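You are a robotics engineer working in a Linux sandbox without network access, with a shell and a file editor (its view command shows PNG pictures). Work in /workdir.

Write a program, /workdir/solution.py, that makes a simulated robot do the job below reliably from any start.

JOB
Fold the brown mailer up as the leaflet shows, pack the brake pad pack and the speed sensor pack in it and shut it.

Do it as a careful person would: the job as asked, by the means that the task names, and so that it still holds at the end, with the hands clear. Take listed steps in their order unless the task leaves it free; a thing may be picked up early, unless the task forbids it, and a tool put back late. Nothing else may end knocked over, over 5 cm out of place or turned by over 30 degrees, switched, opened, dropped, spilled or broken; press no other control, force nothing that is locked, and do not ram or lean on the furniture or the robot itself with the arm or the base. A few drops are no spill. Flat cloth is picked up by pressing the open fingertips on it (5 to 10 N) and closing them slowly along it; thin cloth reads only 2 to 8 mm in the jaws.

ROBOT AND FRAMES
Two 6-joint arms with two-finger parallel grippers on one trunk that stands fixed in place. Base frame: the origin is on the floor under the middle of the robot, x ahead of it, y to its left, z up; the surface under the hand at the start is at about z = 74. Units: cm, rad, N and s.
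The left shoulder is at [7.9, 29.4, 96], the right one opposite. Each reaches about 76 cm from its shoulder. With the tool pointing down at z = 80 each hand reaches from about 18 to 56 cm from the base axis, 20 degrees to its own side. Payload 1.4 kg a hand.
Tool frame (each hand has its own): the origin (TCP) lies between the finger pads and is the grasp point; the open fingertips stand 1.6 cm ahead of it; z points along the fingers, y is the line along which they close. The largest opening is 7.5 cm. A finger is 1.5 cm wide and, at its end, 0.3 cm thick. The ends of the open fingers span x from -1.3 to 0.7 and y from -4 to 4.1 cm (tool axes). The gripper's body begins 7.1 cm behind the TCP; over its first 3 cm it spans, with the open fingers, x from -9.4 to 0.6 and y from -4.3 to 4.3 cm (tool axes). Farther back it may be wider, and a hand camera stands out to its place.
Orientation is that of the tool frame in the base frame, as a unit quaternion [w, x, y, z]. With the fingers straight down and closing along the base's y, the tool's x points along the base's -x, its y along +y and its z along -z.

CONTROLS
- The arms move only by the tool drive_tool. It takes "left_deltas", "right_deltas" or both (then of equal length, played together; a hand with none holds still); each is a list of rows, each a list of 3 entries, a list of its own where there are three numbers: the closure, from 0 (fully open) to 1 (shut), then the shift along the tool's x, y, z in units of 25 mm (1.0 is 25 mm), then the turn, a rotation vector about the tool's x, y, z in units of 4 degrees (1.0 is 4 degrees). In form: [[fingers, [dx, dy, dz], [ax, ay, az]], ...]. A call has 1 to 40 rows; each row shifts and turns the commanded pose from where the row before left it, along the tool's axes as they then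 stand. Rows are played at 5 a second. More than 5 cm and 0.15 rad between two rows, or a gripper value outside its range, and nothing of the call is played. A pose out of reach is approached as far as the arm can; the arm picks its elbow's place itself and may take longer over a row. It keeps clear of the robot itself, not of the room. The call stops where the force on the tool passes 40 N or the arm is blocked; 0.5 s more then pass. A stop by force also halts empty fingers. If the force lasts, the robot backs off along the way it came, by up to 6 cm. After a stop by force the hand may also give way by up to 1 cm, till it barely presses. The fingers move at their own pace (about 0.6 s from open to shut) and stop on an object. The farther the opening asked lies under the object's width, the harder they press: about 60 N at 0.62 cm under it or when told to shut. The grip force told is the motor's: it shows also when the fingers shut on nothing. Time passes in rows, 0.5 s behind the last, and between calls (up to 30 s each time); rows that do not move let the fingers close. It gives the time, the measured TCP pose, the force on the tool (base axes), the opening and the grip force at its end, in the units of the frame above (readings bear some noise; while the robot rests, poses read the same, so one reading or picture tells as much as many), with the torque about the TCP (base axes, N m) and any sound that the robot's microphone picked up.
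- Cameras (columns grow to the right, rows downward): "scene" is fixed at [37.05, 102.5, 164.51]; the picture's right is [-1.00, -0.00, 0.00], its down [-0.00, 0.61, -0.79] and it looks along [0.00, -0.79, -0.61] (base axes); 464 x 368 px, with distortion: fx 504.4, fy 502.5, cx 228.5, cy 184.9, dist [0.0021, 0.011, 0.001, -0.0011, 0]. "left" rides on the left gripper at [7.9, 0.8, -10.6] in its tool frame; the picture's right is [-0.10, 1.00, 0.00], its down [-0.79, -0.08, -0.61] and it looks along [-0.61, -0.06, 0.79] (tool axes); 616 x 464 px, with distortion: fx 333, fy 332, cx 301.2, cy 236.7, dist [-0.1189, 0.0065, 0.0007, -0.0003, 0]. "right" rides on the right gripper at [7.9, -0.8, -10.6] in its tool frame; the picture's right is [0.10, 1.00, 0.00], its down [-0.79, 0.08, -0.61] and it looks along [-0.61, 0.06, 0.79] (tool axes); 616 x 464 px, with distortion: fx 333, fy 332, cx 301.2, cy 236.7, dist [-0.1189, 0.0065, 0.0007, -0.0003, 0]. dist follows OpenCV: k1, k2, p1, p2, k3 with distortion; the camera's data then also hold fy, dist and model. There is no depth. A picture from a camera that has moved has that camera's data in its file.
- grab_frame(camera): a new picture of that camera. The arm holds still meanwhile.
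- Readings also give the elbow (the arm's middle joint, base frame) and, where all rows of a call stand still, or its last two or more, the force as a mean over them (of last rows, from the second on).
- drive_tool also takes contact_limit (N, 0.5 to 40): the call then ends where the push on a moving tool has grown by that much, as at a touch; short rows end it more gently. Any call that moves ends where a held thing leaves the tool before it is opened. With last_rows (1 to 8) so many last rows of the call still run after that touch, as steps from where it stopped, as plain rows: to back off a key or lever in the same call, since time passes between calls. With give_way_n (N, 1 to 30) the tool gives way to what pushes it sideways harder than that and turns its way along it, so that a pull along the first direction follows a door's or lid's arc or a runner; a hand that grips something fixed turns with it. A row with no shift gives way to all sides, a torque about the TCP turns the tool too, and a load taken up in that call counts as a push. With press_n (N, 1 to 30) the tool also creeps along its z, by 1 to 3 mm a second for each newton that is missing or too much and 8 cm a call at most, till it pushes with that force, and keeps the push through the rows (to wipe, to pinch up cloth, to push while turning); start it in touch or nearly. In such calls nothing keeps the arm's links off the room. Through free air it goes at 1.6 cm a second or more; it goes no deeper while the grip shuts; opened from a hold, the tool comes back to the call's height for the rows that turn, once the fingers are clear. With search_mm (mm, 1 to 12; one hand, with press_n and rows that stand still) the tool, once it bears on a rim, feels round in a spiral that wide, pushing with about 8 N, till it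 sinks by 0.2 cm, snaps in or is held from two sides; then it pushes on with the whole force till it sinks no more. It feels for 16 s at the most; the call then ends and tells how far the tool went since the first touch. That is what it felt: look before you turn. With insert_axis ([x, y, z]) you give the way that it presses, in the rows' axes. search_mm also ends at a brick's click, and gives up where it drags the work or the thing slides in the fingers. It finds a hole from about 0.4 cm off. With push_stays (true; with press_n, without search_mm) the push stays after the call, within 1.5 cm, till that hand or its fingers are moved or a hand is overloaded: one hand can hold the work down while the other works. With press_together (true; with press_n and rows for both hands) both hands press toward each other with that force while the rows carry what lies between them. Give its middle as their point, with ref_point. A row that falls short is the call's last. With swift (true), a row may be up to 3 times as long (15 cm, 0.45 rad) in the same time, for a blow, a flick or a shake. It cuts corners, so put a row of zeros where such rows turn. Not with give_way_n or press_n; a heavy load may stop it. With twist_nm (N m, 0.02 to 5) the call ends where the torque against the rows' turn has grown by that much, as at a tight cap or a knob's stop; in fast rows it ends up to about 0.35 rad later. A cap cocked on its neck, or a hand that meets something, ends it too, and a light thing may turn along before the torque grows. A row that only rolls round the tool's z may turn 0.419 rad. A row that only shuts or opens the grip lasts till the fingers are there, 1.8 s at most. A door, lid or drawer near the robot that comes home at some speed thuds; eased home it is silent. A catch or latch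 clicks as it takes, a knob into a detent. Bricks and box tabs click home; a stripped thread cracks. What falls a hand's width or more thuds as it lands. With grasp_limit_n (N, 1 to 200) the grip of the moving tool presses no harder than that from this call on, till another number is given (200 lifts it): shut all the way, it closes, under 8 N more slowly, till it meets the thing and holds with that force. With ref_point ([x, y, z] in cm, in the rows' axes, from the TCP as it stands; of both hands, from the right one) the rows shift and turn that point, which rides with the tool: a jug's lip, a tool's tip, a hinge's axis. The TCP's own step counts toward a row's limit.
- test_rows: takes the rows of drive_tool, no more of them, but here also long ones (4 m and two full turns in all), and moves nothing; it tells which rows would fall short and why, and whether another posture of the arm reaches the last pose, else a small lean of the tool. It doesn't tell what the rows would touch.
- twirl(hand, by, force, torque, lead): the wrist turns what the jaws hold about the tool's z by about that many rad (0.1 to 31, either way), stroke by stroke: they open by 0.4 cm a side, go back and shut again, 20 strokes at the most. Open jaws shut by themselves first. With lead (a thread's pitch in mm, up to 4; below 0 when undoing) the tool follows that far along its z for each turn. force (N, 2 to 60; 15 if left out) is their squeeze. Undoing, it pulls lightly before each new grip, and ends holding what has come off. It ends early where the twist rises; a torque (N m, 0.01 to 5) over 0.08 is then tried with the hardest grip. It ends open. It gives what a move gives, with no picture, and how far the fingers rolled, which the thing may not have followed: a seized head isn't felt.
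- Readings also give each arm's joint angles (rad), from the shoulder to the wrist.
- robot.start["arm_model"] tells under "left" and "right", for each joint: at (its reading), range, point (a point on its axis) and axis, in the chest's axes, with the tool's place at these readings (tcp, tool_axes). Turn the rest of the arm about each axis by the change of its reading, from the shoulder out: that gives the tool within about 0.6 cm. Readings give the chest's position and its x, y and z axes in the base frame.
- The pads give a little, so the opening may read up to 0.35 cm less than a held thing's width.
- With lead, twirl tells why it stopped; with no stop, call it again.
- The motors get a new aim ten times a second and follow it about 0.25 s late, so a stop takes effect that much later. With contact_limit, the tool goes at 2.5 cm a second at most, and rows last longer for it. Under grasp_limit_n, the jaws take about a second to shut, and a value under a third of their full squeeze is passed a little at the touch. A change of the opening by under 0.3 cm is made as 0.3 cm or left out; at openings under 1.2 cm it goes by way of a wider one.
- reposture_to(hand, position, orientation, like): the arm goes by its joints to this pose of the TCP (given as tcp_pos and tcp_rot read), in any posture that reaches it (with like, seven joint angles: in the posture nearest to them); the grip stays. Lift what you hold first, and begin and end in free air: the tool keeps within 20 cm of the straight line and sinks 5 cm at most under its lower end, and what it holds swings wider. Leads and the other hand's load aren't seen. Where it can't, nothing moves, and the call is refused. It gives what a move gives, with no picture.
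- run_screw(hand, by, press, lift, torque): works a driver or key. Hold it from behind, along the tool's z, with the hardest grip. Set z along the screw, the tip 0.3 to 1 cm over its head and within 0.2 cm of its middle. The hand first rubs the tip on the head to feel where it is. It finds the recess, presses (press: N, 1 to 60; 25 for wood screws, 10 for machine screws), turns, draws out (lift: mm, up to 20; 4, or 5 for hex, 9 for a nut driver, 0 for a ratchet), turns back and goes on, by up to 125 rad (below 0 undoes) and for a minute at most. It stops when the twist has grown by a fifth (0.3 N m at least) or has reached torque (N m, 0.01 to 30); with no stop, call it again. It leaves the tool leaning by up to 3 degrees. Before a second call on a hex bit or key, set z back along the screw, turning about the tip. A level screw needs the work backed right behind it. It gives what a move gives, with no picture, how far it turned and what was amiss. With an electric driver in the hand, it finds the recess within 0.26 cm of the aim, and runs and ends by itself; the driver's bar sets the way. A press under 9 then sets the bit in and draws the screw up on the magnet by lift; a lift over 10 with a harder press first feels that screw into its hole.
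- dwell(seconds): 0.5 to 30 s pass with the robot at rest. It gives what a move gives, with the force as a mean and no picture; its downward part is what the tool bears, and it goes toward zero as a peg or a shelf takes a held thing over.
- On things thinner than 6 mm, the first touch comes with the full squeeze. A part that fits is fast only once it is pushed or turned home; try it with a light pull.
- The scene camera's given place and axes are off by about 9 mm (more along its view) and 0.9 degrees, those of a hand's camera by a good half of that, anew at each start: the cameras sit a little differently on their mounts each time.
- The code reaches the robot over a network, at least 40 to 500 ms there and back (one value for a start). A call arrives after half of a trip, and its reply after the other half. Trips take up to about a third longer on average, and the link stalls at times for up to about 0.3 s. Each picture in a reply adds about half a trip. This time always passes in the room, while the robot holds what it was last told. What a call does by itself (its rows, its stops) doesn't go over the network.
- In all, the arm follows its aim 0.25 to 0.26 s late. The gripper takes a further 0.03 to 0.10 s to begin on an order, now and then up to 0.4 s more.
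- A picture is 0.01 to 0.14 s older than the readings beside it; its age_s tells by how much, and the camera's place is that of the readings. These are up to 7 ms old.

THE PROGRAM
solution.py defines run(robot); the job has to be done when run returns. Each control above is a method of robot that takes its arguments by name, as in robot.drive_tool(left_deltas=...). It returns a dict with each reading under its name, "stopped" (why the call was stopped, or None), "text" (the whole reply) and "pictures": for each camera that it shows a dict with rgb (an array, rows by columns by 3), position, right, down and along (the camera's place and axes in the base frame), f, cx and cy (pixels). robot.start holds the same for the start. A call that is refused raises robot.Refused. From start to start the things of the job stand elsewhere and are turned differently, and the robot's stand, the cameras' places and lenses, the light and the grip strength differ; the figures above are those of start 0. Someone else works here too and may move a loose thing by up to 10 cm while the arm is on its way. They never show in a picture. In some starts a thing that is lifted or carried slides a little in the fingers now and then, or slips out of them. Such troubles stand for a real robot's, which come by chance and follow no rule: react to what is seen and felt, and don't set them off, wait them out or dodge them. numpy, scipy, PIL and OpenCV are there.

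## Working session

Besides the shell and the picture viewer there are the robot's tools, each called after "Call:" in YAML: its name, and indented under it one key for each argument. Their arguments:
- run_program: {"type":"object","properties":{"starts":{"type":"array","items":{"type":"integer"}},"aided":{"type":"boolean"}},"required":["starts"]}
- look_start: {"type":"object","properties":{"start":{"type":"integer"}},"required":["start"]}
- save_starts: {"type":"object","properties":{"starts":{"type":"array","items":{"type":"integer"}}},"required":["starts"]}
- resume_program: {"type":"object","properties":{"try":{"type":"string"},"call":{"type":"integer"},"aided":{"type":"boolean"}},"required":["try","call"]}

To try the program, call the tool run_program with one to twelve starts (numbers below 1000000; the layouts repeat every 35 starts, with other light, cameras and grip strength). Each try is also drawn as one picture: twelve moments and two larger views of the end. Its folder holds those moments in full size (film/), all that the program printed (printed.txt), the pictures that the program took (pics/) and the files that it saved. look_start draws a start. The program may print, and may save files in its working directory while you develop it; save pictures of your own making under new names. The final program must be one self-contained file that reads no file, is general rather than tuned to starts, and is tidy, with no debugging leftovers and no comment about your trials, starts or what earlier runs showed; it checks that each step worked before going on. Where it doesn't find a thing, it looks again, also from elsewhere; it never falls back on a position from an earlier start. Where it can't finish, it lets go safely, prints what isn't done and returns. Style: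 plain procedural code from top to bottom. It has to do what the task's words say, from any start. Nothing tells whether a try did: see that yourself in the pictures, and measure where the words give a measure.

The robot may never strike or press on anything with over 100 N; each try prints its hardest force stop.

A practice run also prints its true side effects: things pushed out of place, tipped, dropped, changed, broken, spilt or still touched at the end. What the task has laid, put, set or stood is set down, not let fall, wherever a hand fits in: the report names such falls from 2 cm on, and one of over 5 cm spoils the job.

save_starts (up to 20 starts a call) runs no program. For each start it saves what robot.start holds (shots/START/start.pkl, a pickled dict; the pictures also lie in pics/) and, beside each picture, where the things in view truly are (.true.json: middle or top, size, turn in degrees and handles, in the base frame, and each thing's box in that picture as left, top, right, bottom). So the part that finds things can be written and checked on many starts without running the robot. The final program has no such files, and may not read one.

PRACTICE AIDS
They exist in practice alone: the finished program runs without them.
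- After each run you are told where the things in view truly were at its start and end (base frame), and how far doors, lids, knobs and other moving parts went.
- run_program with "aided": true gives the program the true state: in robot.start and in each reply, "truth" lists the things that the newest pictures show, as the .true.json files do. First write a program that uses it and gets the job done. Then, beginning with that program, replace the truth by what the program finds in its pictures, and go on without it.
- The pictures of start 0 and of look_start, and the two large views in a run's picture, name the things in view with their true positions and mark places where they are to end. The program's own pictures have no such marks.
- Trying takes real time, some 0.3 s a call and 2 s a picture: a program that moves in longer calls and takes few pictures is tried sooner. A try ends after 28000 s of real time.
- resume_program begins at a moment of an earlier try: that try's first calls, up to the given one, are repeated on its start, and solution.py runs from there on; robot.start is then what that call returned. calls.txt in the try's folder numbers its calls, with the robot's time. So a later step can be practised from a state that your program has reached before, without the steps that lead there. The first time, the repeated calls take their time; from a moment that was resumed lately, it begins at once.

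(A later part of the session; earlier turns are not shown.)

```bash
cd /workdir; sed -n 961,1400p solution.py
```

```text
def find_edges(view, edges, span):
    """How many pixels off its place each edge is found within a span, and how plain it is (0 to 1)."""
    steps = np.linspace(-1, 1, 33) * np.reshape(span, (-1, 1))
    half = np.maximum(1.5, np.reshape(span, (-1, 1)) / 16)
    inner, outer = [edges["uv"][:, None] + (steps + shift)[..., None] * edges["across"][:, None] for shift in (-half, half)]
    card, clear = sample(view["card"], inner), sample(view["clear"], 2 * outer - inner) * sample(view["clear"], inner)
    rim = card - sample(view["card"], outer)
    shade = np.abs(sample(view["light"], inner) - sample(view["light"], outer)) * card * sample(view["card"], outer)
    plain = np.where(edges["rim"][:, None], rim, np.tanh(shade / 0.25)) * clear
    best = (plain * np.exp(-np.linspace(-1, 1, 33) ** 2)).argmax(1)[:, None]
    top, steps = np.take_along_axis(plain, best, 1), np.broadcast_to(steps, plain.shape)
    weight = np.maximum(plain - 0.6 * top, 1e-9) * (np.abs(steps - np.take_along_axis(steps, best, 1)) < 1.6 * half)
    return (weight * steps).sum(1) / weight.sum(1), np.clip(top[:, 0], 0, 1)


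def likeness(views, box, folds, fine=True):
    """How well a state of the mailer explains some pictures."""
    R, t = placed(box, folds)
    total = 0.0
    for view in views:
        pick = slice(None, None, 1 if fine else 4)
        total += view["votes"][pick] @ (first_hits(view["p"], view["rays"][pick] @ view["R"].T, R, t)[0] >= 0)
        if fine:
            total += (find_edges(view, seen_edges(view, R, t), 2.5)[1] - 0.4).sum()
    return total


def belief():
    return np.r_[S["box"], [S["folds"][name] for name in PANELS], S["left"]["errors"], S["right"]["errors"]]


def believe(x, spread):
    S.update(box=x[:3].copy(), folds={name: max(angle, -25 * ("ear" in name)) for name, angle in zip(PANELS, x[FOLDS])}, spread=spread)
    for hand in HANDS:
        S[hand]["errors"] = x[ERRORS[hand]].copy()


def slopes(view, errors, edges, box, R, t):
    """How the edges move in a picture with the mailer's pose, its folds and the arm's errors."""
    pull, points = edges["pull"], edges["points"]
    if "slopes" not in view:
        moved = [camera_pose(view, errors + 1e-4 * e) for e in np.eye(len(errors))]
        view["slopes"] = np.array([np.r_[p - view["p"], unspin(axes @ view["R"].T)] for p, axes in moved]).T / 1e-4
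    hinges = t + np.einsum("kij,kj->ki", R, [panel["crease"] for panel in PANELS.values()])
    axes = np.einsum("kij,kj->ki", R, [panel["axis"] for panel in PANELS.values()])
    by_fold = np.einsum("nki,ki->nk", np.cross(points[:, None] - hinges, pull[:, None]), axes) * LINEAGE[edges["owner"]]
    by_heading = np.cross(points - box_frame(box)[0], pull)[:, 2]
    return np.c_[pull[:, :2], np.radians(np.c_[by_heading, by_fold])], -np.c_[pull, np.cross(points - view["p"], pull)] @ view["slopes"]


def fit(views, start, spread):
    """Fits the mailer and the arms' errors to the edges in some pictures, from a belief and its spread.

    Gives the new belief, its spread, and the share of the mailer's outline that was found in its place.
    """
    size = len(start)
    prior = np.diag(np.r_[np.zeros(size), np.tile(JITTER, len(views))] ** 2)
    prior[:size, :size] = spread
    weights, change = np.linalg.inv(prior), np.zeros(len(prior))
    for shrink in (1, 0.55, 0.3, 0.15, 0.07, 0, 0):
        x = start + change[:size]
        R, t = placed(x[:3], dict(zip(PANELS, x[FOLDS])))
        rows = []
        for k, view in enumerate(views):
            own = slice(size + len(JITTER) * k, size + len(JITTER) * (k + 1))
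            errors = x[ERRORS[view["hand"]]].copy()
            errors[:len(JITTER)] += change[own]
            view["p"], view["R"] = camera_pose(view, errors)
            edges = seen_edges(view, R, t)
            J = np.zeros((len(edges["rim"]), len(prior)))
            J[:, :FOLDS.stop], by_error = slopes(view, errors, edges, x[:3], R, t)
            J[:, ERRORS[view["hand"]]], J[:, own] = by_error, by_error[:, :len(JITTER)]
            span = np.maximum(shrink * np.minimum(2.5 * np.sqrt(((J @ prior) * J).sum(1)), 60), 3.5)
            off, plain = find_edges(view, edges, span)
            noise = np.hypot(np.maximum(0.7, span / 4), 0.06 * np.linalg.norm(edges["pull"], axis=1)) * np.where(edges["rim"], 1, 1.8)
            rows.append(np.c_[off, noise, (plain > 0.3) & (edges["rim"] | (span < 8)), edges["rim"], J])
        rows = np.concatenate(rows)
        (off, noise, used, rim), J = rows[:, :4].T, rows[:, 4:]
        step = np.zeros(len(prior))
        for _ in range(4):
            w = used / (noise ** 2 + (off - J @ step) ** 2) / 4
            information = J.T @ (J * w[:, None]) + weights
            step = np.linalg.solve(information, J.T @ (w * off) - weights @ change)
        change += step
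    found = (rim * used * (np.abs(off - J @ step) < 2 * noise)).sum()
    return start + change[:size], np.linalg.inv(information)[:size, :size], (found + 3) / (rim.sum() + 9)


def loosened(stir, worked=()):
    """The belief's spread after the mailer may have been stirred, and some creases have been worked."""
    bends = [0.05 if name in S["fixed"] else 0.2 if name == "base" else stir * min(0.4 + S["folds"][name] / 8, 3) for name in PANELS]
    spread = S["spread"] + np.diag(np.r_[stir * np.array([0.7, 0.7, 2.5]), bends, DRIFT, DRIFT] ** 2)
    for creases in worked:
        together = 10.0 * np.isin(list(PANELS), creases)
        spread[FOLDS, FOLDS] += np.outer(together, together)
    return spread


def fix(angles):
    """Notes creases that can no longer move."""
    S["fixed"].update(angles)
    S["folds"].update(angles)
    for name in angles:
        k = FOLDS.start + list(PANELS).index(name)
        S["spread"][k] = S["spread"][:, k] = 0


def variants(folds, creases, angles):
    """Some folds as they are, and with one or more creases at each of some angles."""
    names = np.atleast_1d(creases).tolist()
    return [folds] + [dict(folds, **dict(zip(names, np.broadcast_to(angle, len(names))))) for angle in angles]


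def searched(views, x, shapes):
    """The belief with the mailer wherever near its last place, and in whichever of some shapes, it covers the most card."""
    for view in views:
        view["p"], view["R"] = camera_pose(view, S[view["hand"]]["errors"])
    found = []
    for folds in shapes:
        box = x[:3]
        for step, reach in (([3.5, 3.5, 15], (4, 4, 2)), ([1.2, 1.2, 5], (2, 2, 2))):
            boxes = box + step * (np.array(list(np.ndindex(*[2 * n + 1 for n in reach]))) - reach)
            box = max(boxes, key=lambda box: likeness(views, box, folds, fine=False))
        found.append((likeness(views, box, folds, fine=False), *box, *folds.values()))
    return np.r_[max(found)[1:], x[FOLDS.stop:]]


def track(views, worked=None, stir=1.0):
    """Updates the belief from some pictures; each crease that was worked is sought among some angles. Says whether they fit."""
    worked = {creases: angles for creases, angles in (worked or {}).items() if creases not in S["fixed"]}
    shapes = variants(S["folds"], *next(iter(worked.items()), ((), ())))
    for sought in [[], shapes[:1]] + [shapes[::len(shapes) // 8 + 1]] * (len(views) > 2):
        start = searched(views, belief(), sought) if sought else belief()
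        spread = loosened(2.0 if sought else stir, worked)
        x, after, share = fit(views, start, spread)
        if any(len(angles) for angles in worked.values()):
            folds = dict(zip(PANELS, x[FOLDS]))
            for creases, angles in worked.items():
                folds = max(variants(folds, creases, angles), key=lambda trial: likeness(views, x[:3], trial))
            x, after, share = fit(views, np.r_[x[:3], list(folds.values()), start[FOLDS.stop:]], spread)
        if share > 0.6:
            believe(x, after)
            return True
    return False


FINGER_ENDS = np.array([[0.45, -3.9, TIP], [0.45, 3.9, TIP]])


def fit_fingers(hand, views):
    """Corrects the camera's place on a hand by where the open fingers end in its pictures, in which only they stay dark."""
    def ends_at(errors):
        return project(dict(views[0], **dict(zip("pR", mount(hand, errors)))), FINGER_ENDS).ravel()

    gray, ends = np.exp(np.percentile([view["light"] for view in views], 90, axis=0)).astype(np.float32), []
    for u, v in ends_at(ERROR_MEAN).reshape(2, 2).astype(int):
        patch = cv2.resize(gray[v - 55:v + 75, u - 55:u + 55], None, fx=4, fy=4)
        ground, finger = np.percentile(patch, [70, 4])
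        mask = cv2.morphologyEx((patch < finger + 0.45 * (ground - finger)).astype(np.uint8), cv2.MORPH_OPEN, np.ones((9, 9)))
        _, labels, stats, _ = cv2.connectedComponentsWithStats(mask)
        rows, columns = np.nonzero(labels == 1 + stats[1:, 4].argmax())
        ends += [u - 55.5 + (columns[rows < rows.min() + 10].mean() + 0.5) / 4, v - 55.5 + rows.min() / 4]
    errors, spread, J = S[hand]["errors"], S["spread"], np.zeros((4, len(S["spread"])))
    J[:, ERRORS[hand]] = np.array([ends_at(errors + 1e-4 * e) - ends_at(errors) for e in np.eye(len(errors))]).T / 1e-4
    gain = spread @ J.T @ np.linalg.inv(J @ spread @ J.T + 0.6 ** 2 * np.eye(4))
    believe(belief() + gain @ (ends - ends_at(errors)), spread - gain @ J @ spread)


# ---------------------------------------------------------------- what every step needs

ALL = tuple(PANELS)
MARK = {1: "+", -1: "-"}


def posture_stop(hand, q):
    """The stop of an open hand at a posture that is given for the left arm, and mirrored for the right."""
    p, R = true_pose(hand, np.array(q) * [SIDE[hand], 1, 1, 1, SIDE[hand], SIDE[hand]])
    return stop(p + TIP * R[:, 2], R, JAW)


def withdraw(hands=HANDS, fully=False):
    """Takes hands to where they are out of the way and their cameras see the mailer; fully, to their shoulders."""
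    for hand in hands:
        aside = np.clip(SIDE[hand] * S["box"][1], -25, 0) + np.clip(SIDE[hand] * S["box"][1] - 10, 0, 25) * hemmed_in(OTHER[hand])
        swing = min(0.45 + aside / 45, S[hand]["outmost"] - 0.27 * hemmed_in(hand), widest_swing(hand))
        rest = posture_stop(hand, [swing, -0.07, 1.6, 1.45, 0, 0] if fully or hemmed_in(hand) else [swing, 0.36, 1.85, 1.29, -1.03, 1.1])
        if np.linalg.norm(pose_of(hand)[0] - rest["tip"]) > 4:
            get_to(hand, rest)


def free_hands():
    return [hand for hand in HANDS if np.linalg.norm(S[hand]["force"]) < 3]


def observe(worked=None, stir=1.0):
    """Brings the belief up to date with a picture from each hand that bears no load. Says whether they fit."""
    return track([look(hand) for hand in free_hands()], worked, stir)


def overlooks(point):
    """Ways for a hand to stand off a point so that its camera sees it past the chest; with what each costs."""
    return [(R, 1 + R[2, 2] + max(1 - gap_to_chest(to_room(point + R @ [4, 0, -13])) / 9, 0), -15 * R[:, 2])
            for R, _ in pokes([1, 0], range(0, 360, 30), (0, 25, 50), 0)]


def views_round(count):
    """Views of the mailer from postures that differ as much as they can."""
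    views = []
    for hand in HANDS:
        withdraw([OTHER[hand]])
        way, taken = [stop([0, 2, 4], opening=JAW)], [S[hand]["q"]]
        goals = [in_room(plan, way)[0] for plan in rate(hand, way, overlooks(way[0]["tip"]), 999) if plan["score"] > 0.9 and gap_to_other(plan) > 6]
        postures = np.array([inverse(hand, goal["tip"], goal["R"])[0] for goal in goals])
        for _ in range(count if goals else 0):
            k = np.linalg.norm((postures[:, None] - taken) * [2, 2, 2, 1, 1, 0.4], axis=2).min(1).argmax()
            taken.append(postures[k])
            if reaches(hand, goals[k]):
                views.append(look(hand))
    withdraw()
    return views


def go(plan, way):
    if not move(plan["hand"], in_room(plan, way)):
        raise Hitch("the %s hand was held up" % plan["hand"])


def approach(plan, first):
    """The chosen hand comes to a stop and makes sure from there where the mailer is."""
    travel(plan["hand"], in_room(plan, [first])[0])
    before = S["box"].copy()
    if not observe(stir=0.5) or np.abs((S["box"] - before) * [1, 1, 0.3]).max() > 2.5:
        raise Hitch("the mailer is not where it was")


def follow(plan, way):
    approach(plan, way[0])
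    go(plan, way[1:])


def press(plan, force):
    """Sets a closed hand on its spot and keeps it pressing there."""
    follow(plan, [stop([0, 0, 4]), stop([0, 0, 1.1], exact=0.25), stop([0, 0, 0.3], step=0.3), stop([0, 0, 0.3], force=-force * UP)])
    if plan["hand"] in free_hands():
        raise Hitch("the %s hand cannot hold the mailer down" % plan["hand"])


def let_go(hand, opening=0.0):
    """Takes the load off a hand, opens it if asked, and draws it back along its fingers or upward."""
    tip, R = pose_of(hand)
    move(hand, [stop(tip, R, S[hand]["asked"])])
    if opening:
        jaws(hand, opening, 3)
    away = -R[:, 2] if opening else unit(UP - R[:, 2])
    for back in (6.5 * away, 4 * away, 2 * (away + UP), 2 * away, 2 * UP):
        q, room = joints_for(hand, tip + back - TIP * R[:, 2], R)
        if room > 0 and gap_to_body(hand, q) > 1 and gap_to_other(standing(hand, q)) > min(gap_to_other(standing(hand)) - 0.5, 4):
            return move(hand, [stop(tip + back, R, S[hand]["asked"], step=2)])


def hands_off():
    """Sets down what is carried, and lets go of everything."""
    S.pop("hold", None)
    for hand in sorted(HANDS, key=lambda hand: np.linalg.norm(S[hand]["force"])):
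        tip, R = pose_of(hand)
        if S[hand]["load"] and S[hand]["squeeze"] > 8:
            for height in np.arange(tip[2] - 1, TABLE, -1):
                lower = stop([*tip[:2], height], R, S[hand]["asked"], step=0.5, near=1.2)
                if joints_for(hand, lower["tip"] - TIP * R[:, 2], R)[1] < 0 or not move(hand, [lower]):
                    break
        S[hand]["load"] = 0.0
        if tip[2] < TABLE + 22:
            let_go(hand, np.clip(S[hand]["asked"] + 1.4, 3, JAW))


def take_stock(worked):
    """Looks at what a step has done, if need be from other sides."""
    withdraw(free_hands())
    if not observe(worked):
        hands_off()
        anywhere = {name: range(0, 121, 8) for name in ALL[1:] if S["folds"][name] > 10}
        if not any(track(views_round(count), {**worked, **anywhere}, 2.0) for count in (3, 5)):
            raise Hitch("the mailer is not to be seen")


def achieve(what, done, step, worked=None, tries=4):
    """Repeats a step until the pictures show that it is done; worked names the creases that it bends."""
    outer, S["attempt"] = S["attempt"], 0
    while not done():
        attempt = S["attempt"]
        if attempt == tries:
            raise Hitch("could not " + what)
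        try:
            step()
        except Hitch as hitch:
            print("%s: %s" % (what, hitch))
            hands_off()
        S["attempt"] = attempt + 1
        take_stock(worked or {})
        if S.get("hold") and not done():
            release()
            take_stock(worked or {})
    S["attempt"] = outer


def riding(name, point, folds, **more):
    """A stop that rides on a panel."""
    R, t = folded(dict(S["folds"], **folds))[name]
    return stop(R @ np.asarray(point, float) + t, R, folds=folds, **more)


# ---------------------------------------------------------------- finding things

def from_above(views):
    """Maps of the table's plane: light, yellow, red, card, and whether it was seen."""
    total = np.zeros((5,) + GRID.shape[:2])
    for view in views:
        uv, rays = project(view, GRID), GRID - view["p"]
        ahead = rays @ view["R"][:, 2] > 0.55 * np.linalg.norm(rays, axis=-1)
        weight = ahead * (sample(view["clear"], uv) > 0.99) * (40 / np.linalg.norm(rays, axis=-1)) ** 6
        total += weight * np.array([sample(view[layer], uv) for layer in ("light", "yellow", "red", "card")] + [1 + 0 * weight])
    return total / (total[4] + 1e-9)


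def feel_way(hand, postures):
    """Goes through some postures in short steps, and back again if the arm meets something. Says whether it got through."""
    arm, corners = S[hand], [S[hand]["q"], *postures]
    route = [(q, arm["asked"], np.zeros(6)) for a, b in zip(corners, postures) for q in np.linspace(a, b, int(np.abs(b - a).max() / 0.06) + 2)]
    for k, step in enumerate(route):
        if not play({hand: against_friction(hand, [step])}) or (np.abs(step[0] - arm["q"]) > [0.022, 0.022, 0.025, 0.03, 0.03, 0.04]).any():
            play({hand: against_friction(hand, route[k::-1])})
            return False
    return True


def swing_in(hand):
    """An arm that starts out to the side ducks and comes round to the front without drawing back, so that it hooks nothing."""
    for height in (16, 12, 20):
        low = S[hand]["q"] + (pose_of(hand)[0][2] - TABLE - height) / 25 * np.array([0, 0, 1, -1, 0, 0])
        if SIDE[hand] * low[0] < 0.15 or feel_way(hand, [low, low * [0, 1, 1, 1, 1, 1]]):
            return


def look_round(headings):
    """Views from high up; each hand turns outward through some headings for as long as it sees the table go on.

    An arm that has leaves close by on its outer side swings no farther out from then on.
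    """
    def high(hand, heading, pitch):
        swing = min(heading, heading if heading > 0.9 else 0.25, widest_swing(hand))
        return posture_stop(hand, [swing, -0.2 * pitch, 1.68 - 0.6 * pitch, 1.46 - 0.2 * pitch, pitch * np.sin(heading - swing), heading - swing])

    for hand in sorted(HANDS, key=lambda hand: SIDE[hand] * pose_of(hand)[0][1]):
        get_to(hand, high(hand, headings[0], 0))
    views = []
    for hand in HANDS:
        for k, heading in enumerate(headings):
            ahead = ([6, 30] + np.outer(range(25, 50), [np.cos(0.85 * heading), np.sin(0.85 * heading)])) * [1, SIDE[hand]]
            light, _, _, _, seen = from_above(views)
            if k and np.mean(((light > -0.9) * seen)[cell(ahead)]) < 0.25 or heading > S[hand]["outmost"] + 1.5:
                break
            for pitch in (0.36, 0) if k % 2 else (0, 0.36):
                reaches(hand, high(hand, heading, pitch))
                views.append(look(hand))
                leaves = (views[-1]["red"] < -0.18) & (views[-1]["yellow"] > 0.15)
                if leaves[:, ::-SIDE[hand]][:, :200].mean() > 0.012:
                    S[hand]["outmost"] = min(heading, S[hand]["outmost"])
    return [developed(view) for view in views]


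def find_blank(views):
    """The pose at which the flat blank's shape covers the most card, and how well it matches there."""
    _, _, _, card, seen = from_above(views)
    votes, found = (np.clip(4 * card - 2, -1, 1) * seen).astype(np.float32), []
    for heading in range(-180, 180, 4):
        shape = np.zeros((260, 260), np.float32)
        for panel in PANELS.values():
            corners = panel["corners"] @ turn("z", heading)[:2, :2].T
            cv2.fillPoly(shape, [(4 * corners[:, ::-1] + 130).astype(np.int32)], 1)
        shape = cv2.resize(shape, (65, 65), interpolation=cv2.INTER_AREA)
        match = cv2.filter2D(votes, -1, shape, borderType=cv2.BORDER_CONSTANT) / shape.sum()
        found.append((match.max(), *GRID.reshape(-1, 3)[match.argmax(), :2], heading))
    return np.array(max(found)[1:]), max(found)[0]


def map_table(views):
    """Notes how far each place is inside the table's edge, and how far from things that are no part of the job."""
    light, yellow, red, _, seen = from_above(views)
    blank = np.min([gap for _, gap in gaps_to_card(to_mailer(GRID), FLAT)], 0) < 2.5
    plain = (light > -0.5) & (seen > 0.5) & (np.hypot(yellow, red) < 0.09)
    S["inside"] = -distance_out(hull_of(largest(opened(plain | blank & (yellow > 0.2), 5))))
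    foreign = opened(~blank & (yellow > 0.12) & (yellow > red), 2)
    count, labels = cv2.connectedComponents(grown(foreign, 13).astype(np.uint8))
    things = [hull_of(foreign & (labels == k)) for k in range(1, count) if foreign[labels == k].sum() > 40]
    S["apart"] = distance_out(np.any(things + [0 * blank], 0)) - 4


def sight_pack(name, view, floor=TABLE, held=False):
    """A pack's pose from the outline of its colour in a view, with by how many cm that misses. One that is held may hang askew."""
    pixels = np.argwhere(view["paints"][name])[:, ::-1]
    if len(pixels) < 40:
        return {"miss": 99}
    places = on_level(view, pixels, floor + 1.5)
    near = (np.linalg.norm(places - view["p"], axis=1) < 90) & ((S["inside"][cell(places)] > -12) | held)
    near &= near.any() and np.linalg.norm(places - np.median(places[near], 0), axis=1) < 9
    if near.sum() < 40:
        return {"miss": 99}
    ways, pixels = np.array([np.cos(np.arange(24) * np.pi / 12), np.sin(np.arange(24) * np.pi / 12)]), pixels[near]
    extent, middle = (pixels @ ways).max(0) - 0.4, places[near].mean(0)
    pixel, sights = np.linalg.norm(middle - view["p"]) / view["f"], []
    # Where a wall of the mailer ends the outline, the pack may go on behind it.
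    rays = rays_through(view, pixels[(pixels @ ways).argmax(0)] + ways.T * 0.6 / pixel) @ view["R"].T
    cut = np.abs(view["p"][2] + rays[:, 2] * first_hits(view["p"], rays, *placed(S["box"], S["folds"]))[1] - floor - 6) < 2

    def misses(x, size):
        corners = (np.array(list(np.ndindex(2, 2, 2))) - [0.5, 0.5, 0]) * size @ turn("yz", x[[4, 3]]).T + x[:3]
        beyond = ((project(view, corners) @ ways).max(0) - extent) * pixel
        return np.r_[np.where(cut & (beyond > 0), 0.15, 1) * beyond, (x[2] - floor) * (0.4 if held else 2), x[4] * (0.005 if held else 1)]

    for size in (PACKS[name], PACKS[name][[0, 2, 1]]):
        for yaw in (0, 60, 120):
            best = least_squares(misses, [*middle[:2], floor, yaw, 0], x_scale=[1, 1, 1, 15, 15], max_nfev=15, args=(size,))
            sights.append({"at": best.x[:3], "yaw": best.x[3], "size": size, "miss": np.sqrt(np.mean(best.fun ** 2)) + pixel + 0.1 * (size[2] > 2)})
    return min(sights, key=lambda sight: sight["miss"])


def note_pack(name, views):
    """Notes where a pack lies, if one of some views shows it well; else it counts as lost."""
    sight = min([sight_pack(name, view) for view in views], key=lambda sight: sight["miss"])
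    S["packs"].pop(name, None)
    if sight["miss"] < 0.8:
        S["packs"][name] = sight
    return name in S["packs"]


def patches(name, view):
    """The places on the table's level where a view shows a small patch of a pack's colour."""
    count, labels = cv2.connectedComponents(grown(view["paints"][name], 7).astype(np.uint8))
```

```bash
cd /workdir; sed -n 1401,1790p solution.py
```

```text
    spreads = [on_level(view, np.argwhere(view["paints"][name] & (labels == k))[:, ::-1], TABLE + 1) for k in range(1, count)]
    return [places.mean(0) for places in sorted(spreads, key=len, reverse=True) if len(places) > 10 and places.std(0).max() < 4.5]


def seek_pack(name, views):
    """Finds a pack in some views, or by a close look at the patches of its colour in them and in the scene picture."""
    if note_pack(name, views):
        return True
    withdraw()
    tried = []
    for place in [place for view in [scene_view()] + views for place in patches(name, view)]:
        if len(tried) < 5 and S["inside"][cell(place)] > -15 and all(np.linalg.norm(place - other) > 7 for other in tried):
            way = [stop(to_mailer(place), opening=JAW)]
            plan = best_plan(way, overlooks(way[0]["tip"]))
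            if plan:
                tried.append(place)
                travel(plan["hand"], in_room(plan, way)[0])
                if note_pack(name, [look(plan["hand"])]):
                    return True
    return False


SWEEPS = ((-0.8, -0.05, 0.7), (-0.45, 0.3, 1.0, 1.7))


def survey():
    """Finds the blank, the table and the packs, and with the blank as a gauge the arms' errors."""
    views, unknown = [], S["spread"]
    for hand in HANDS:
        swing_in(hand)
    for headings in SWEEPS:
        views += look_round(headings)
        S["box"], match = find_blank(views)
        S["spread"] = unknown
        if match > 0.35 and track(views, stir=2.5):
            for hand in HANDS:
                fit_fingers(hand, [view for view in views if view["hand"] == hand])
            views = [developed(view) for view in views]
            map_table(views)
            if all([seek_pack(name, views) for name in PACKS]):
                return
        S["box"] = np.array([200.0, 0, 0])
    raise Hitch("could not find the mailer and both packs")


# ---------------------------------------------------------------- the packs

def at_pack(x, y, yaw, height, **more):
    """The stop of a hand over a pack that lies, in the mailer's frame, with its length along a heading."""
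    return stop([x, y, 0.45 + height], turn("z", yaw - 90), sway=0.03, **more)


def pose_in_mailer(pack):
    return np.r_[to_mailer(pack["at"])[:2], pack["yaw"] - S["box"][2]]


def find_pack(name):
    """Makes sure that a pack's place is known, by looking from here or else from elsewhere."""
    if name in S["packs"] or seek_pack(name, [look(hand) for hand in HANDS]) or note_pack(name, views_round(2)):
        return
    if not any(seek_pack(name, look_round(headings)) for headings in SWEEPS):
        raise Hitch("the %s is not to be seen" % name)


def taking_way(name, pose, height):
    width, more = S["packs"][name]["size"][1], dict(grip=(name,), touch=("base",))
    gape = min(width + 2.6, JAW)
    return [at_pack(*pose, 7, opening=gape), at_pack(*pose, 2.6, opening=gape, exact=0.25, **more),
            at_pack(*pose, 0.1, opening=gape, step=0.4, pause=0.2, near=1.1, **more), at_pack(*pose, 0.1, opening=width - 0.55, rows=4, pause=0.2, **more),
            at_pack(*pose, height, opening=width - 0.55, **more)]


def putting_way(name, pose, floor, height):
    width, more = S["packs"][name]["size"][1], dict(grip=(name,), touch=("base",))
    way = [at_pack(*pose, z, opening=width - 0.55, exact=0.25, **more) for z in (height, floor + 1.1)]
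    way[1]["near"] = 1.2
    way.append(at_pack(*pose, floor, opening=width - 0.55, step=0.4, **more))
    return way + [at_pack(*pose, z, opening=width + 0.9, **more) for z in (floor, floor + 1, max(height, 8))]


def between(a, b):
    """Some stops on the straight way from one stop to another."""
    return [dict(a, tip=a["tip"] + t * (b["tip"] - a["tip"]), R=a["R"] @ spin(t * unspin(a["R"].T @ b["R"]))) for t in (0.25, 0.5, 0.75)]


def plan_carry(name, goals, height, least=0.15):
    """How a hand takes a pack to the first of some goals (x, y, heading, floor) that it can: (plan, turn, goal), or None."""
    start, options = pose_in_mailer(S["packs"][name]), shifted(straddles([1, 0, 0], np.arange(-45, 46, 2.5)), [(0, -1, 0, 0)])
    takes = [(half, taking_way(name, start + [0, 0, half], height)) for half in (0, 180)]
    takes = [(half, way) for half, way in takes if any(rate(hand, way, options, 1) for hand in HANDS)]
    for goal in goals if takes else []:
        plans = [(best_plan(way + between(way[-1], put[0]) * (height < 5) + put, options), half, goal)
                 for half, way in takes for put in [putting_way(name, goal[:3], goal[3], height)]]
        plans = [plan for plan in plans if plan[0] and plan[0]["score"] > least]
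        if plans:
            return max(plans, key=lambda plan: plan[0]["score"] - plan[0]["cost"])


def carry_pack(name, plan, half, goal, height):
    """Takes a pack, as it is seen from above it, and sets it down, as it is seen in the hand."""
    hand, expected = plan["hand"], pose_in_mailer(S["packs"][name]) + [0, 0, half]
    travel(hand, in_room(plan, taking_way(name, expected, height))[0])
    if not note_pack(name, [look(hand)]):
        raise Hitch("the pack is not where it was")
    change = pose_in_mailer(S["packs"][name]) - expected
    change[2] = wrap(2 * change[2]) / 2
    if np.abs(change * [1, 1, 0.2]).max() > 3:
        raise Hitch("the pack has moved")
    take, put = taking_way(name, expected + change, height), putting_way(name, goal[:3], goal[3], height)
    del S["packs"][name]
    go(plan, take[1:-1])
    if abs(S[hand]["opening"] - take[-1]["opening"] - 0.4) > 0.7 or S[hand]["squeeze"] < 8:
        raise Hitch("the fingers did not close on the pack")
    S[hand]["load"] = 3.5
    go(plan, take[-1:])
    if height > 5:
        travel(hand, in_room(plan, put)[0])
        view = look(hand)
        track([view, look(OTHER[hand])])
        tip = pose_of(hand)[0]
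        sight = sight_pack(name, developed(view), tip[2] - 0.55, True)
        slid = to_mailer(sight["at"]) - to_mailer(tip) + plan["shift"] + [0, 0, 0.55] if sight["miss"] < 0.5 else np.zeros(3)
        slid[1] -= np.clip(slid[1], -0.3, 0.4)
        put = [dict(s, tip=s["tip"] - np.clip(slid, [0, -3, -1], [0, 3, 0])) for s in put]
    go(plan, put[:1])
    if S[hand]["squeeze"] < 8:
        raise Hitch("the pack has slipped out")
    go(plan, put[1:3])
    S[hand]["load"] = 0.0
    go(plan, [dict(put[3], rows=3)] + put[4:])


def sliding_way(name, toward, aside=0.0):
    """A fingertip, pressing on a pack so far from its middle, slides it by a step in the mailer's frame."""
    pack = S["packs"][name]
    end, more = turn("z", pose_in_mailer(pack)[2])[:, 0], dict(grip=(name,), sway=0.03, folds={})
    top = to_mailer(pack["at"]) + pack["size"][2] * UP + aside * end * np.sign(end @ toward)
    return [stop(top + 6 * UP, **more), stop(top + UP, exact=0.3, **more), stop(top, step=0.3, **more), stop(top, force=-5 * UP, **more),
            stop(top + toward, force=3 * unit(toward) - 5 * UP, step=0.8, **more), stop(top + toward, **more), stop(top + toward + 6 * UP, **more)]


def from_shoulder(places):
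    """The level lines to some places from the nearer shoulder."""
    return places[:, :2] - np.c_[6 + 0 * places[:, 0], 30 * np.sign(places[:, 1])]


def draw_nearer(name):
    """Slides a pack that no hand can take toward where one can."""
    at = S["packs"][name]["at"]
    places = at + 11 * turn("z", np.arange(0, 360, 15)[:, None])[..., 0]
    room = np.min([S["inside"][cell(places)], S["apart"][cell(places)], gap_to_chest(places)], 0)
    cost = np.abs(np.linalg.norm(from_shoulder(places), axis=1) - 34) + 2 * np.maximum(10 - room, 0)
    way = sliding_way(name, (places[cost.argmin()] - at) @ box_frame(S["box"])[1], 1.5)
    plan = choose(way, pokes([1, 0], range(0, 360, 30), (0, 20, 35, 50), 0))
    del S["packs"][name]
    travel(plan["hand"], in_room(plan, way)[0])
    go(plan, way[1:])


def in_the_way(places):
    """Whether packs at some places would be in the way of the mailer or the hands."""
    return np.min([np.linalg.norm(places[..., :2] - middle, axis=-1) for middle in S["needed"]], 0) < 31


def park(name):
    """Sets a pack aside, where it is out of the way and easy to take again."""
    find_pack(name)
    places, goals = GRID[::3, ::3].reshape(-1, 3), []
    reach = from_shoulder(places)
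    cost = np.linalg.norm(places - S["packs"][name]["at"], axis=1) / 4 + np.abs(np.linalg.norm(reach, axis=1) - 36)
    fine = (S["inside"][cell(places)] > 7) & (S["apart"][cell(places)] > 7) & ~in_the_way(places) & (cost < 45) & (places[:, 0] > 8)
    for other, pack in S["packs"].items():
        fine &= (other == name) | (np.linalg.norm(places - pack["at"], axis=1) > 13)
    for shift in ((2.5, 0, 0), (-2.5, 0, 0), (0, 2.5, 0), (0, -2.5, 0)):
        fine &= ~in_the_way(places + shift)
    for k in [k for k in np.argsort(cost) if fine[k]][:60:2]:
        goals.append(np.r_[to_mailer(places[k])[:2], np.degrees(np.arctan2(reach[k, 1], reach[k, 0])) - S["box"][2], 0.0])
    carry = plan_carry(name, goals, 2.8, 0.55) or plan_carry(name, goals, 2.8)
    if carry:
        carry_pack(name, *carry, 2.8)
    else:
        draw_nearer(name)
    find_pack(name)


def in_box(name):
    return name in S["packs"] and (np.abs(to_mailer(S["packs"][name]["at"])) < [7, 3.2, 2.6]).all()


def stowed(name):
    """Whether a pack lies in the box and leaves room for the tuck behind the front wall."""
    return in_box(name) and to_mailer(S["packs"][name]["at"])[1] - PACKS[name][0] / 2 > -5.0


def push_back(name):
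    """Slides a pack in the box away from the front wall, while the other hand holds the box."""
    x, y, _ = to_mailer(S["packs"][name]["at"])
    way = sliding_way(name, np.array([0, 0.6 - y, 0]), (0, -1, 1)[S["attempt"] % 3])
    del S["packs"][name]
    plan, _ = steady_across(1 if x > 0 else -1, way, pokes([0, 1], range(-90, 91, 15), (0, 10, 20, 30, 40), 15, 15))
    follow(plan, way)
    let_go(plan["other"]["hand"], 3.5)


def put_in(name, side):
    """Lays a pack in one half of the box."""
    find_pack(name)
    if stowed(name):
        return
    if in_box(name):
        push_back(name)
    else:
        carry = plan_carry(name, [np.array([2.95 * side, 0.5, 90, 0.3])], 9)
        if not carry:
            return park(name) if near_to(S["home"], 1.5) else carry_box(S["home"])
        carry_pack(name, *carry, 9)
    withdraw()
    find_pack(name)


# ---------------------------------------------------------------- where the mailer is folded

def corners_of(box, folds):
    R, t = placed(box, folds)
    return np.concatenate([np.c_[panel["corners"], 0 * panel["limits"]] @ R[k].T + t[k] for k, panel in enumerate(PANELS.values())])


def cleared(box):
    """A pose of the mailer, shifted as far as it takes to keep it off other things."""
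    for _ in range(12):
        corners = corners_of(box, S["folds"])
        gaps = gap_to_things(corners)
        if gaps.min() > 1.5:
            break
        box = box + np.r_[unit(box[:2] - corners[gaps.argmin(), :2]), 0]
    return box


def change_to(goal):
    return np.r_[goal[:2] - S["box"][:2], wrap(goal[2] - S["box"][2])]


def near_to(goal, slack):
    return np.linalg.norm(change_to(goal) * [1, 1, 0.35]) < slack


def passage(change, count, pivot=(0, 0, 0)):
    """The mailer's poses on its way through a change of place and heading, turning about a point of its own."""
    def swing(heading):
        return np.r_[(turn("z", heading) @ pivot)[:2], 0]

    start = S["box"]
    first, last = start + swing(start[2]), start + change + swing(start[2] + change[2])
    poses = [first + (last - first) * t for t in np.linspace(0, 1, count)]
    return [start] + [cleared(pose - swing(pose[2])) for pose in poses[1:]]


def room_for_walls(box):
    """How much room the hands have to raise the first walls of the blank at a pose: 1 is ample, 0 none."""
    kept = S["box"], S["packs"]
    S["box"], S["packs"] = box, {}
    plans = plan_walls()
    S["box"], S["packs"] = kept
    return min(plan["score"] for plan in plans) if plans else 0.0


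MIDDLE = np.array([0, 6.0, 0])


def choose_places():
    """Picks the pose for the blank's first folds and the place for all the rest, and notes the room that these need."""
    places = GRID[(GRID[..., 0] > 37) & (GRID[..., 0] < 52) & (np.abs(GRID[..., 1]) < 25)][:, :2]
    inside, apart = S["inside"][cell(places)], S["apart"][cell(places)]
    middle = 20 * (int(hemmed_in("right")) - hemmed_in("left"))
    cost = np.abs(places[:, 0] - 41.5) / 2 + (places[:, 1] - middle) ** 2 / 25 + np.maximum(12 - inside, 0) ** 2 / 6 + np.maximum(17 - apart, 0) / 2
    S["home"], trials = np.r_[places[cost.argmin()], 0.6 * (places[cost.argmin(), 1] - middle) - 90], []
    for (x, y), room in zip(places, inside):
        for side in (1, -1) if x % 2 == y % 2 == 0 else ():
            box = np.array([x, y, 90 + 58 * side + 1.15 * y])
            crowded = max(2.5 - gap_to_things(corners_of(box, FLAT)).min(), 0) + max(15 - room, 0)
            effort = np.abs(change_to(box) * [0.05, 0.05, 0.02]).sum() + np.linalg.norm(box[:2] - S["home"][:2]) / 5
            trials.append((crowded + effort + max(6 - side * y, 0) / 3, *box))
    best = 0.3
    for _, *box in sorted(trials)[:40:2]:
        room = room_for_walls(np.array(box)) if best < 0.85 else 0
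        if room > best + 0.05:
            best, S["first"] = room, np.array(box)
    if "first" not in S:
        raise Hitch("could not find room to fold the mailer")
    middles = [pose[:2] + (turn("z", pose[2]) @ MIDDLE)[:2] for pose in passage(change_to(S["first"]), 9, MIDDLE)]
    S["needed"] = middles[2:] + [S["home"][:2] + [0, y] for y in (-3, 3, middle / 2)]


SPOTS = np.array([(x * side, y, 0) for x, y in ((18, 0), (12, 0), (11, 8), (11, -8), (5, -8), (4, 3), (9, 17), (4, 24), (3, 14)) for side in (1, -1)], float)


def plan_drag(poses):
    """Where two fingertips press on the blank to take it through some poses; or None."""
    places = np.array([origin + SPOTS @ B.T for origin, B in map(box_frame, poses)])
    lying = np.min([gap for _, gap in gaps_to_card(SPOTS, S["folds"])], 0) < 0.6
    borne, options = lying & (S["inside"][cell(places)].min(0) > 2.5), []
    across = places[..., 1].mean(0) - places[:, borne, 1].mean()
    for hand in HANDS:
        options.append(holds([(*spot, abs(SIDE[hand] * y - 13) / 40) for spot, y in zip(SPOTS[borne], across[borne]) if SIDE[hand] * y > 4], (0, 15, 28)))
    way = [stop([0, 0, 0.3], force=-7 * UP, box=pose, touch=ALL) for pose in poses]
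    plan = all(options) and best_plan(way, options[0], way, options[1], hands=["left"])
    return plan if plan and plan["score"] > 0.2 else None


def drag_blank(goal):
    """Two fingertips press on the blank and slide it toward a pose, as far as they can in one stroke."""
    change = change_to(goal)
    shares = [(shift, min(turning, 75 / max(abs(change[2]), 1))) for shift in (1, 0.6, 0.3, 0) for turning in (1, 0.6, 0.3, 0.15, 0)]
    for shift, turning in sorted(shares, key=lambda s: np.abs(change * [1 - s[0], 1 - s[0], 0.3 - 0.3 * s[1]]).sum())[:-1]:
        poses = passage(change * [shift, shift, turning], 6, MIDDLE)
        plan = plan_drag(poses)
        if plan:
            break
    else:
        raise Hitch("the hands cannot both reach the blank")
    plans, aims = sorted((plan, plan["other"]), key=lambda plan: -gap_to_other(plan)), {}
    for plan in plans:
        approach(plan, stop([0, 0, 5]))
    for plan in plans:
        go(plan, [stop([0, 0, 1.2]), stop([0, 0, 0.3], step=0.3), stop([0, 0, 0.3], force=-7 * UP)])
    rows = int(np.abs(change * [shift, shift, 0.3 * turning]).sum() / 5) + 2
    for plan in plans:
        way = in_room(plan, [stop([0, 0, 0.3], box=pose, rows=rows) for pose in poses])
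        for before, after in zip(way[:-1], way[1:]):
            step = after["tip"] - before["tip"]
            after["force"] = np.r_[4.2 * step / (np.linalg.norm(step) + 0.2) - 7 * UP, 0, 0, 0]
        aims[plan["hand"]] = against_friction(plan["hand"], route_through(plan["hand"], way[1:]))
    play(aims)
    S["box"] = poses[-1]
    for hand in HANDS:
        let_go(hand)


# ---------------------------------------------------------------- the front and the back wall

LIMIT = 118.0
FRONT_GRIP = [0, -7.8, MID]


def front_lift_way():
    """One pad presses against the front wall's edge and takes it up, about the back crease."""
    inward, gape = np.array([0, 1.0, 0]), 3.2
    edge, across = np.array([0, -11.37, 0]), inward * np.cos(0.2) + UP * np.sin(0.2)
    pad, more = edge + gape / 2 * across, dict(opening=gape, grip=ALL, under=("back", "base"), folds=FLAT)
    way = [stop(pad - 0.9 * inward + 3 * UP, **more), stop(pad - 0.6 * inward + 0.7 * UP, exact=0.12, **more),
           stop(pad - 0.6 * inward, step=0.3, **more), stop(pad - 0.6 * inward, force=-6 * UP, pause=0.2, **more),
           stop(pad, force=6 * inward - 4 * UP, step=0.2, pause=0.5, **more), stop(pad, force=12 * inward - 3 * UP, pause=0.5, **more)]
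    for angle, push, lift in ((4, 12, 0.5), (8, 12, 1), (13, 12, 1.6), (20, 12, 2), (30, 12, 2), (41, 12, 2), (52, 12, 2),
                              (40, 6, 1), (28, 0, 0)):
        more["folds"], force = dict(FLAT, base=angle, back=angle, front=4.3 * lift), turn("x", -angle) @ [0, push, lift]
        way.append(stop(on_panel("front", edge, more["folds"]) + pad - edge, force=force, step=0.4 + angle / 80, **more))
        if push == 12:
            way[-1].update(pause=0.2, near=2.0)
    way.append(stop(way[-1]["tip"] - 2 * inward + UP, **more))
    return way, straddles(across, range(-30, 31, 10))


def on_front(base, back, front, down=0.0, ahead=0.0, inward=0.0):
    """The stop of a hand that grips the front wall; it pushes down, round the back crease, and toward that crease."""
    return riding("front", FRONT_GRIP, {"base": base, "back": back, "front": front}, force=turn("x", -base) @ [0, inward, ahead] - down * UP,
                  grip=ALL, under=("back", "base"), step=1.2)


def walls_way(raised):
    """The raised front wall is gripped, swung over the back crease and back, and then folded over its own."""
    R, folds = turn("x", -max(35, raised)), {"base": raised, "back": raised, "front": 0.0}
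    middle = on_panel("front", [0, -9.6, MID], dict(FLAT, **folds))
    more = dict(opening=5.0, under=("back", "base"), folds=folds)
    reach = [stop(middle - 4 * R[:, 1], R, **more), stop(middle + 1.8 * R[:, 1], R, exact=0.15, grip=ALL, **more)]
    reach.append(dict(reach[-1], opening=0.0, rows=4, exact=0, pause=0.2))
    held = [on_front(a, a, f, 0, 1.5 + a / 40, 3 + a / 8) for a, f in ((20, 15), (40, 5), (60, 0), (76, 0)) if a > raised - 8]
    held = [dict(s, step=0.8) for s in held + [on_front(88, 88, 0, 15, 4.5)]]
    swing = [on_front(a, a, f, 15, push) for a, f, push in ((97, 5, 2), (108, 8, -1), (LIMIT, 8, -4))]
    swing += [on_front(100, 100, 0, 8), on_front(82, 82, 0, 4), on_front(66, 66, 0, 2), on_front(45, 66, 5), on_front(22, 66, 20),
              on_front(0, 66, 45, 4)] + [on_front(0, 66, a, 6) for a in (70, 95, LIMIT)]
    swing[2]["pause"] = swing[-1]["pause"] = 1.5
    return reach + held, swing + [on_front(0, 66, 92, 4), on_front(0, 66, 68)]


def plan_walls():
    """The plans for the swing, with the hand that holds the back wall down, and for the first lift; or None."""
    (lift, straddling), (held, swing) = front_lift_way(), walls_way(max(S["folds"]["base"], 18))
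    plan = best_plan(held + swing, shifted(grips([0, 1], range(-40, 41, 10)), [(x, 0, 0, abs(x) / 30) for x in (-3, 0, 3)]),
                     holding_way(held), holds([(x, y, 0, abs(abs(x) - 3) / 30) for x in (-5, -3, 3, 5) for y in (8.4, 9.2)]))
    first = plan and best_plan(lift, shifted(straddling, [(plan["other"]["shift"][0], 0, 0, 0)]), holding_way(lift),
```

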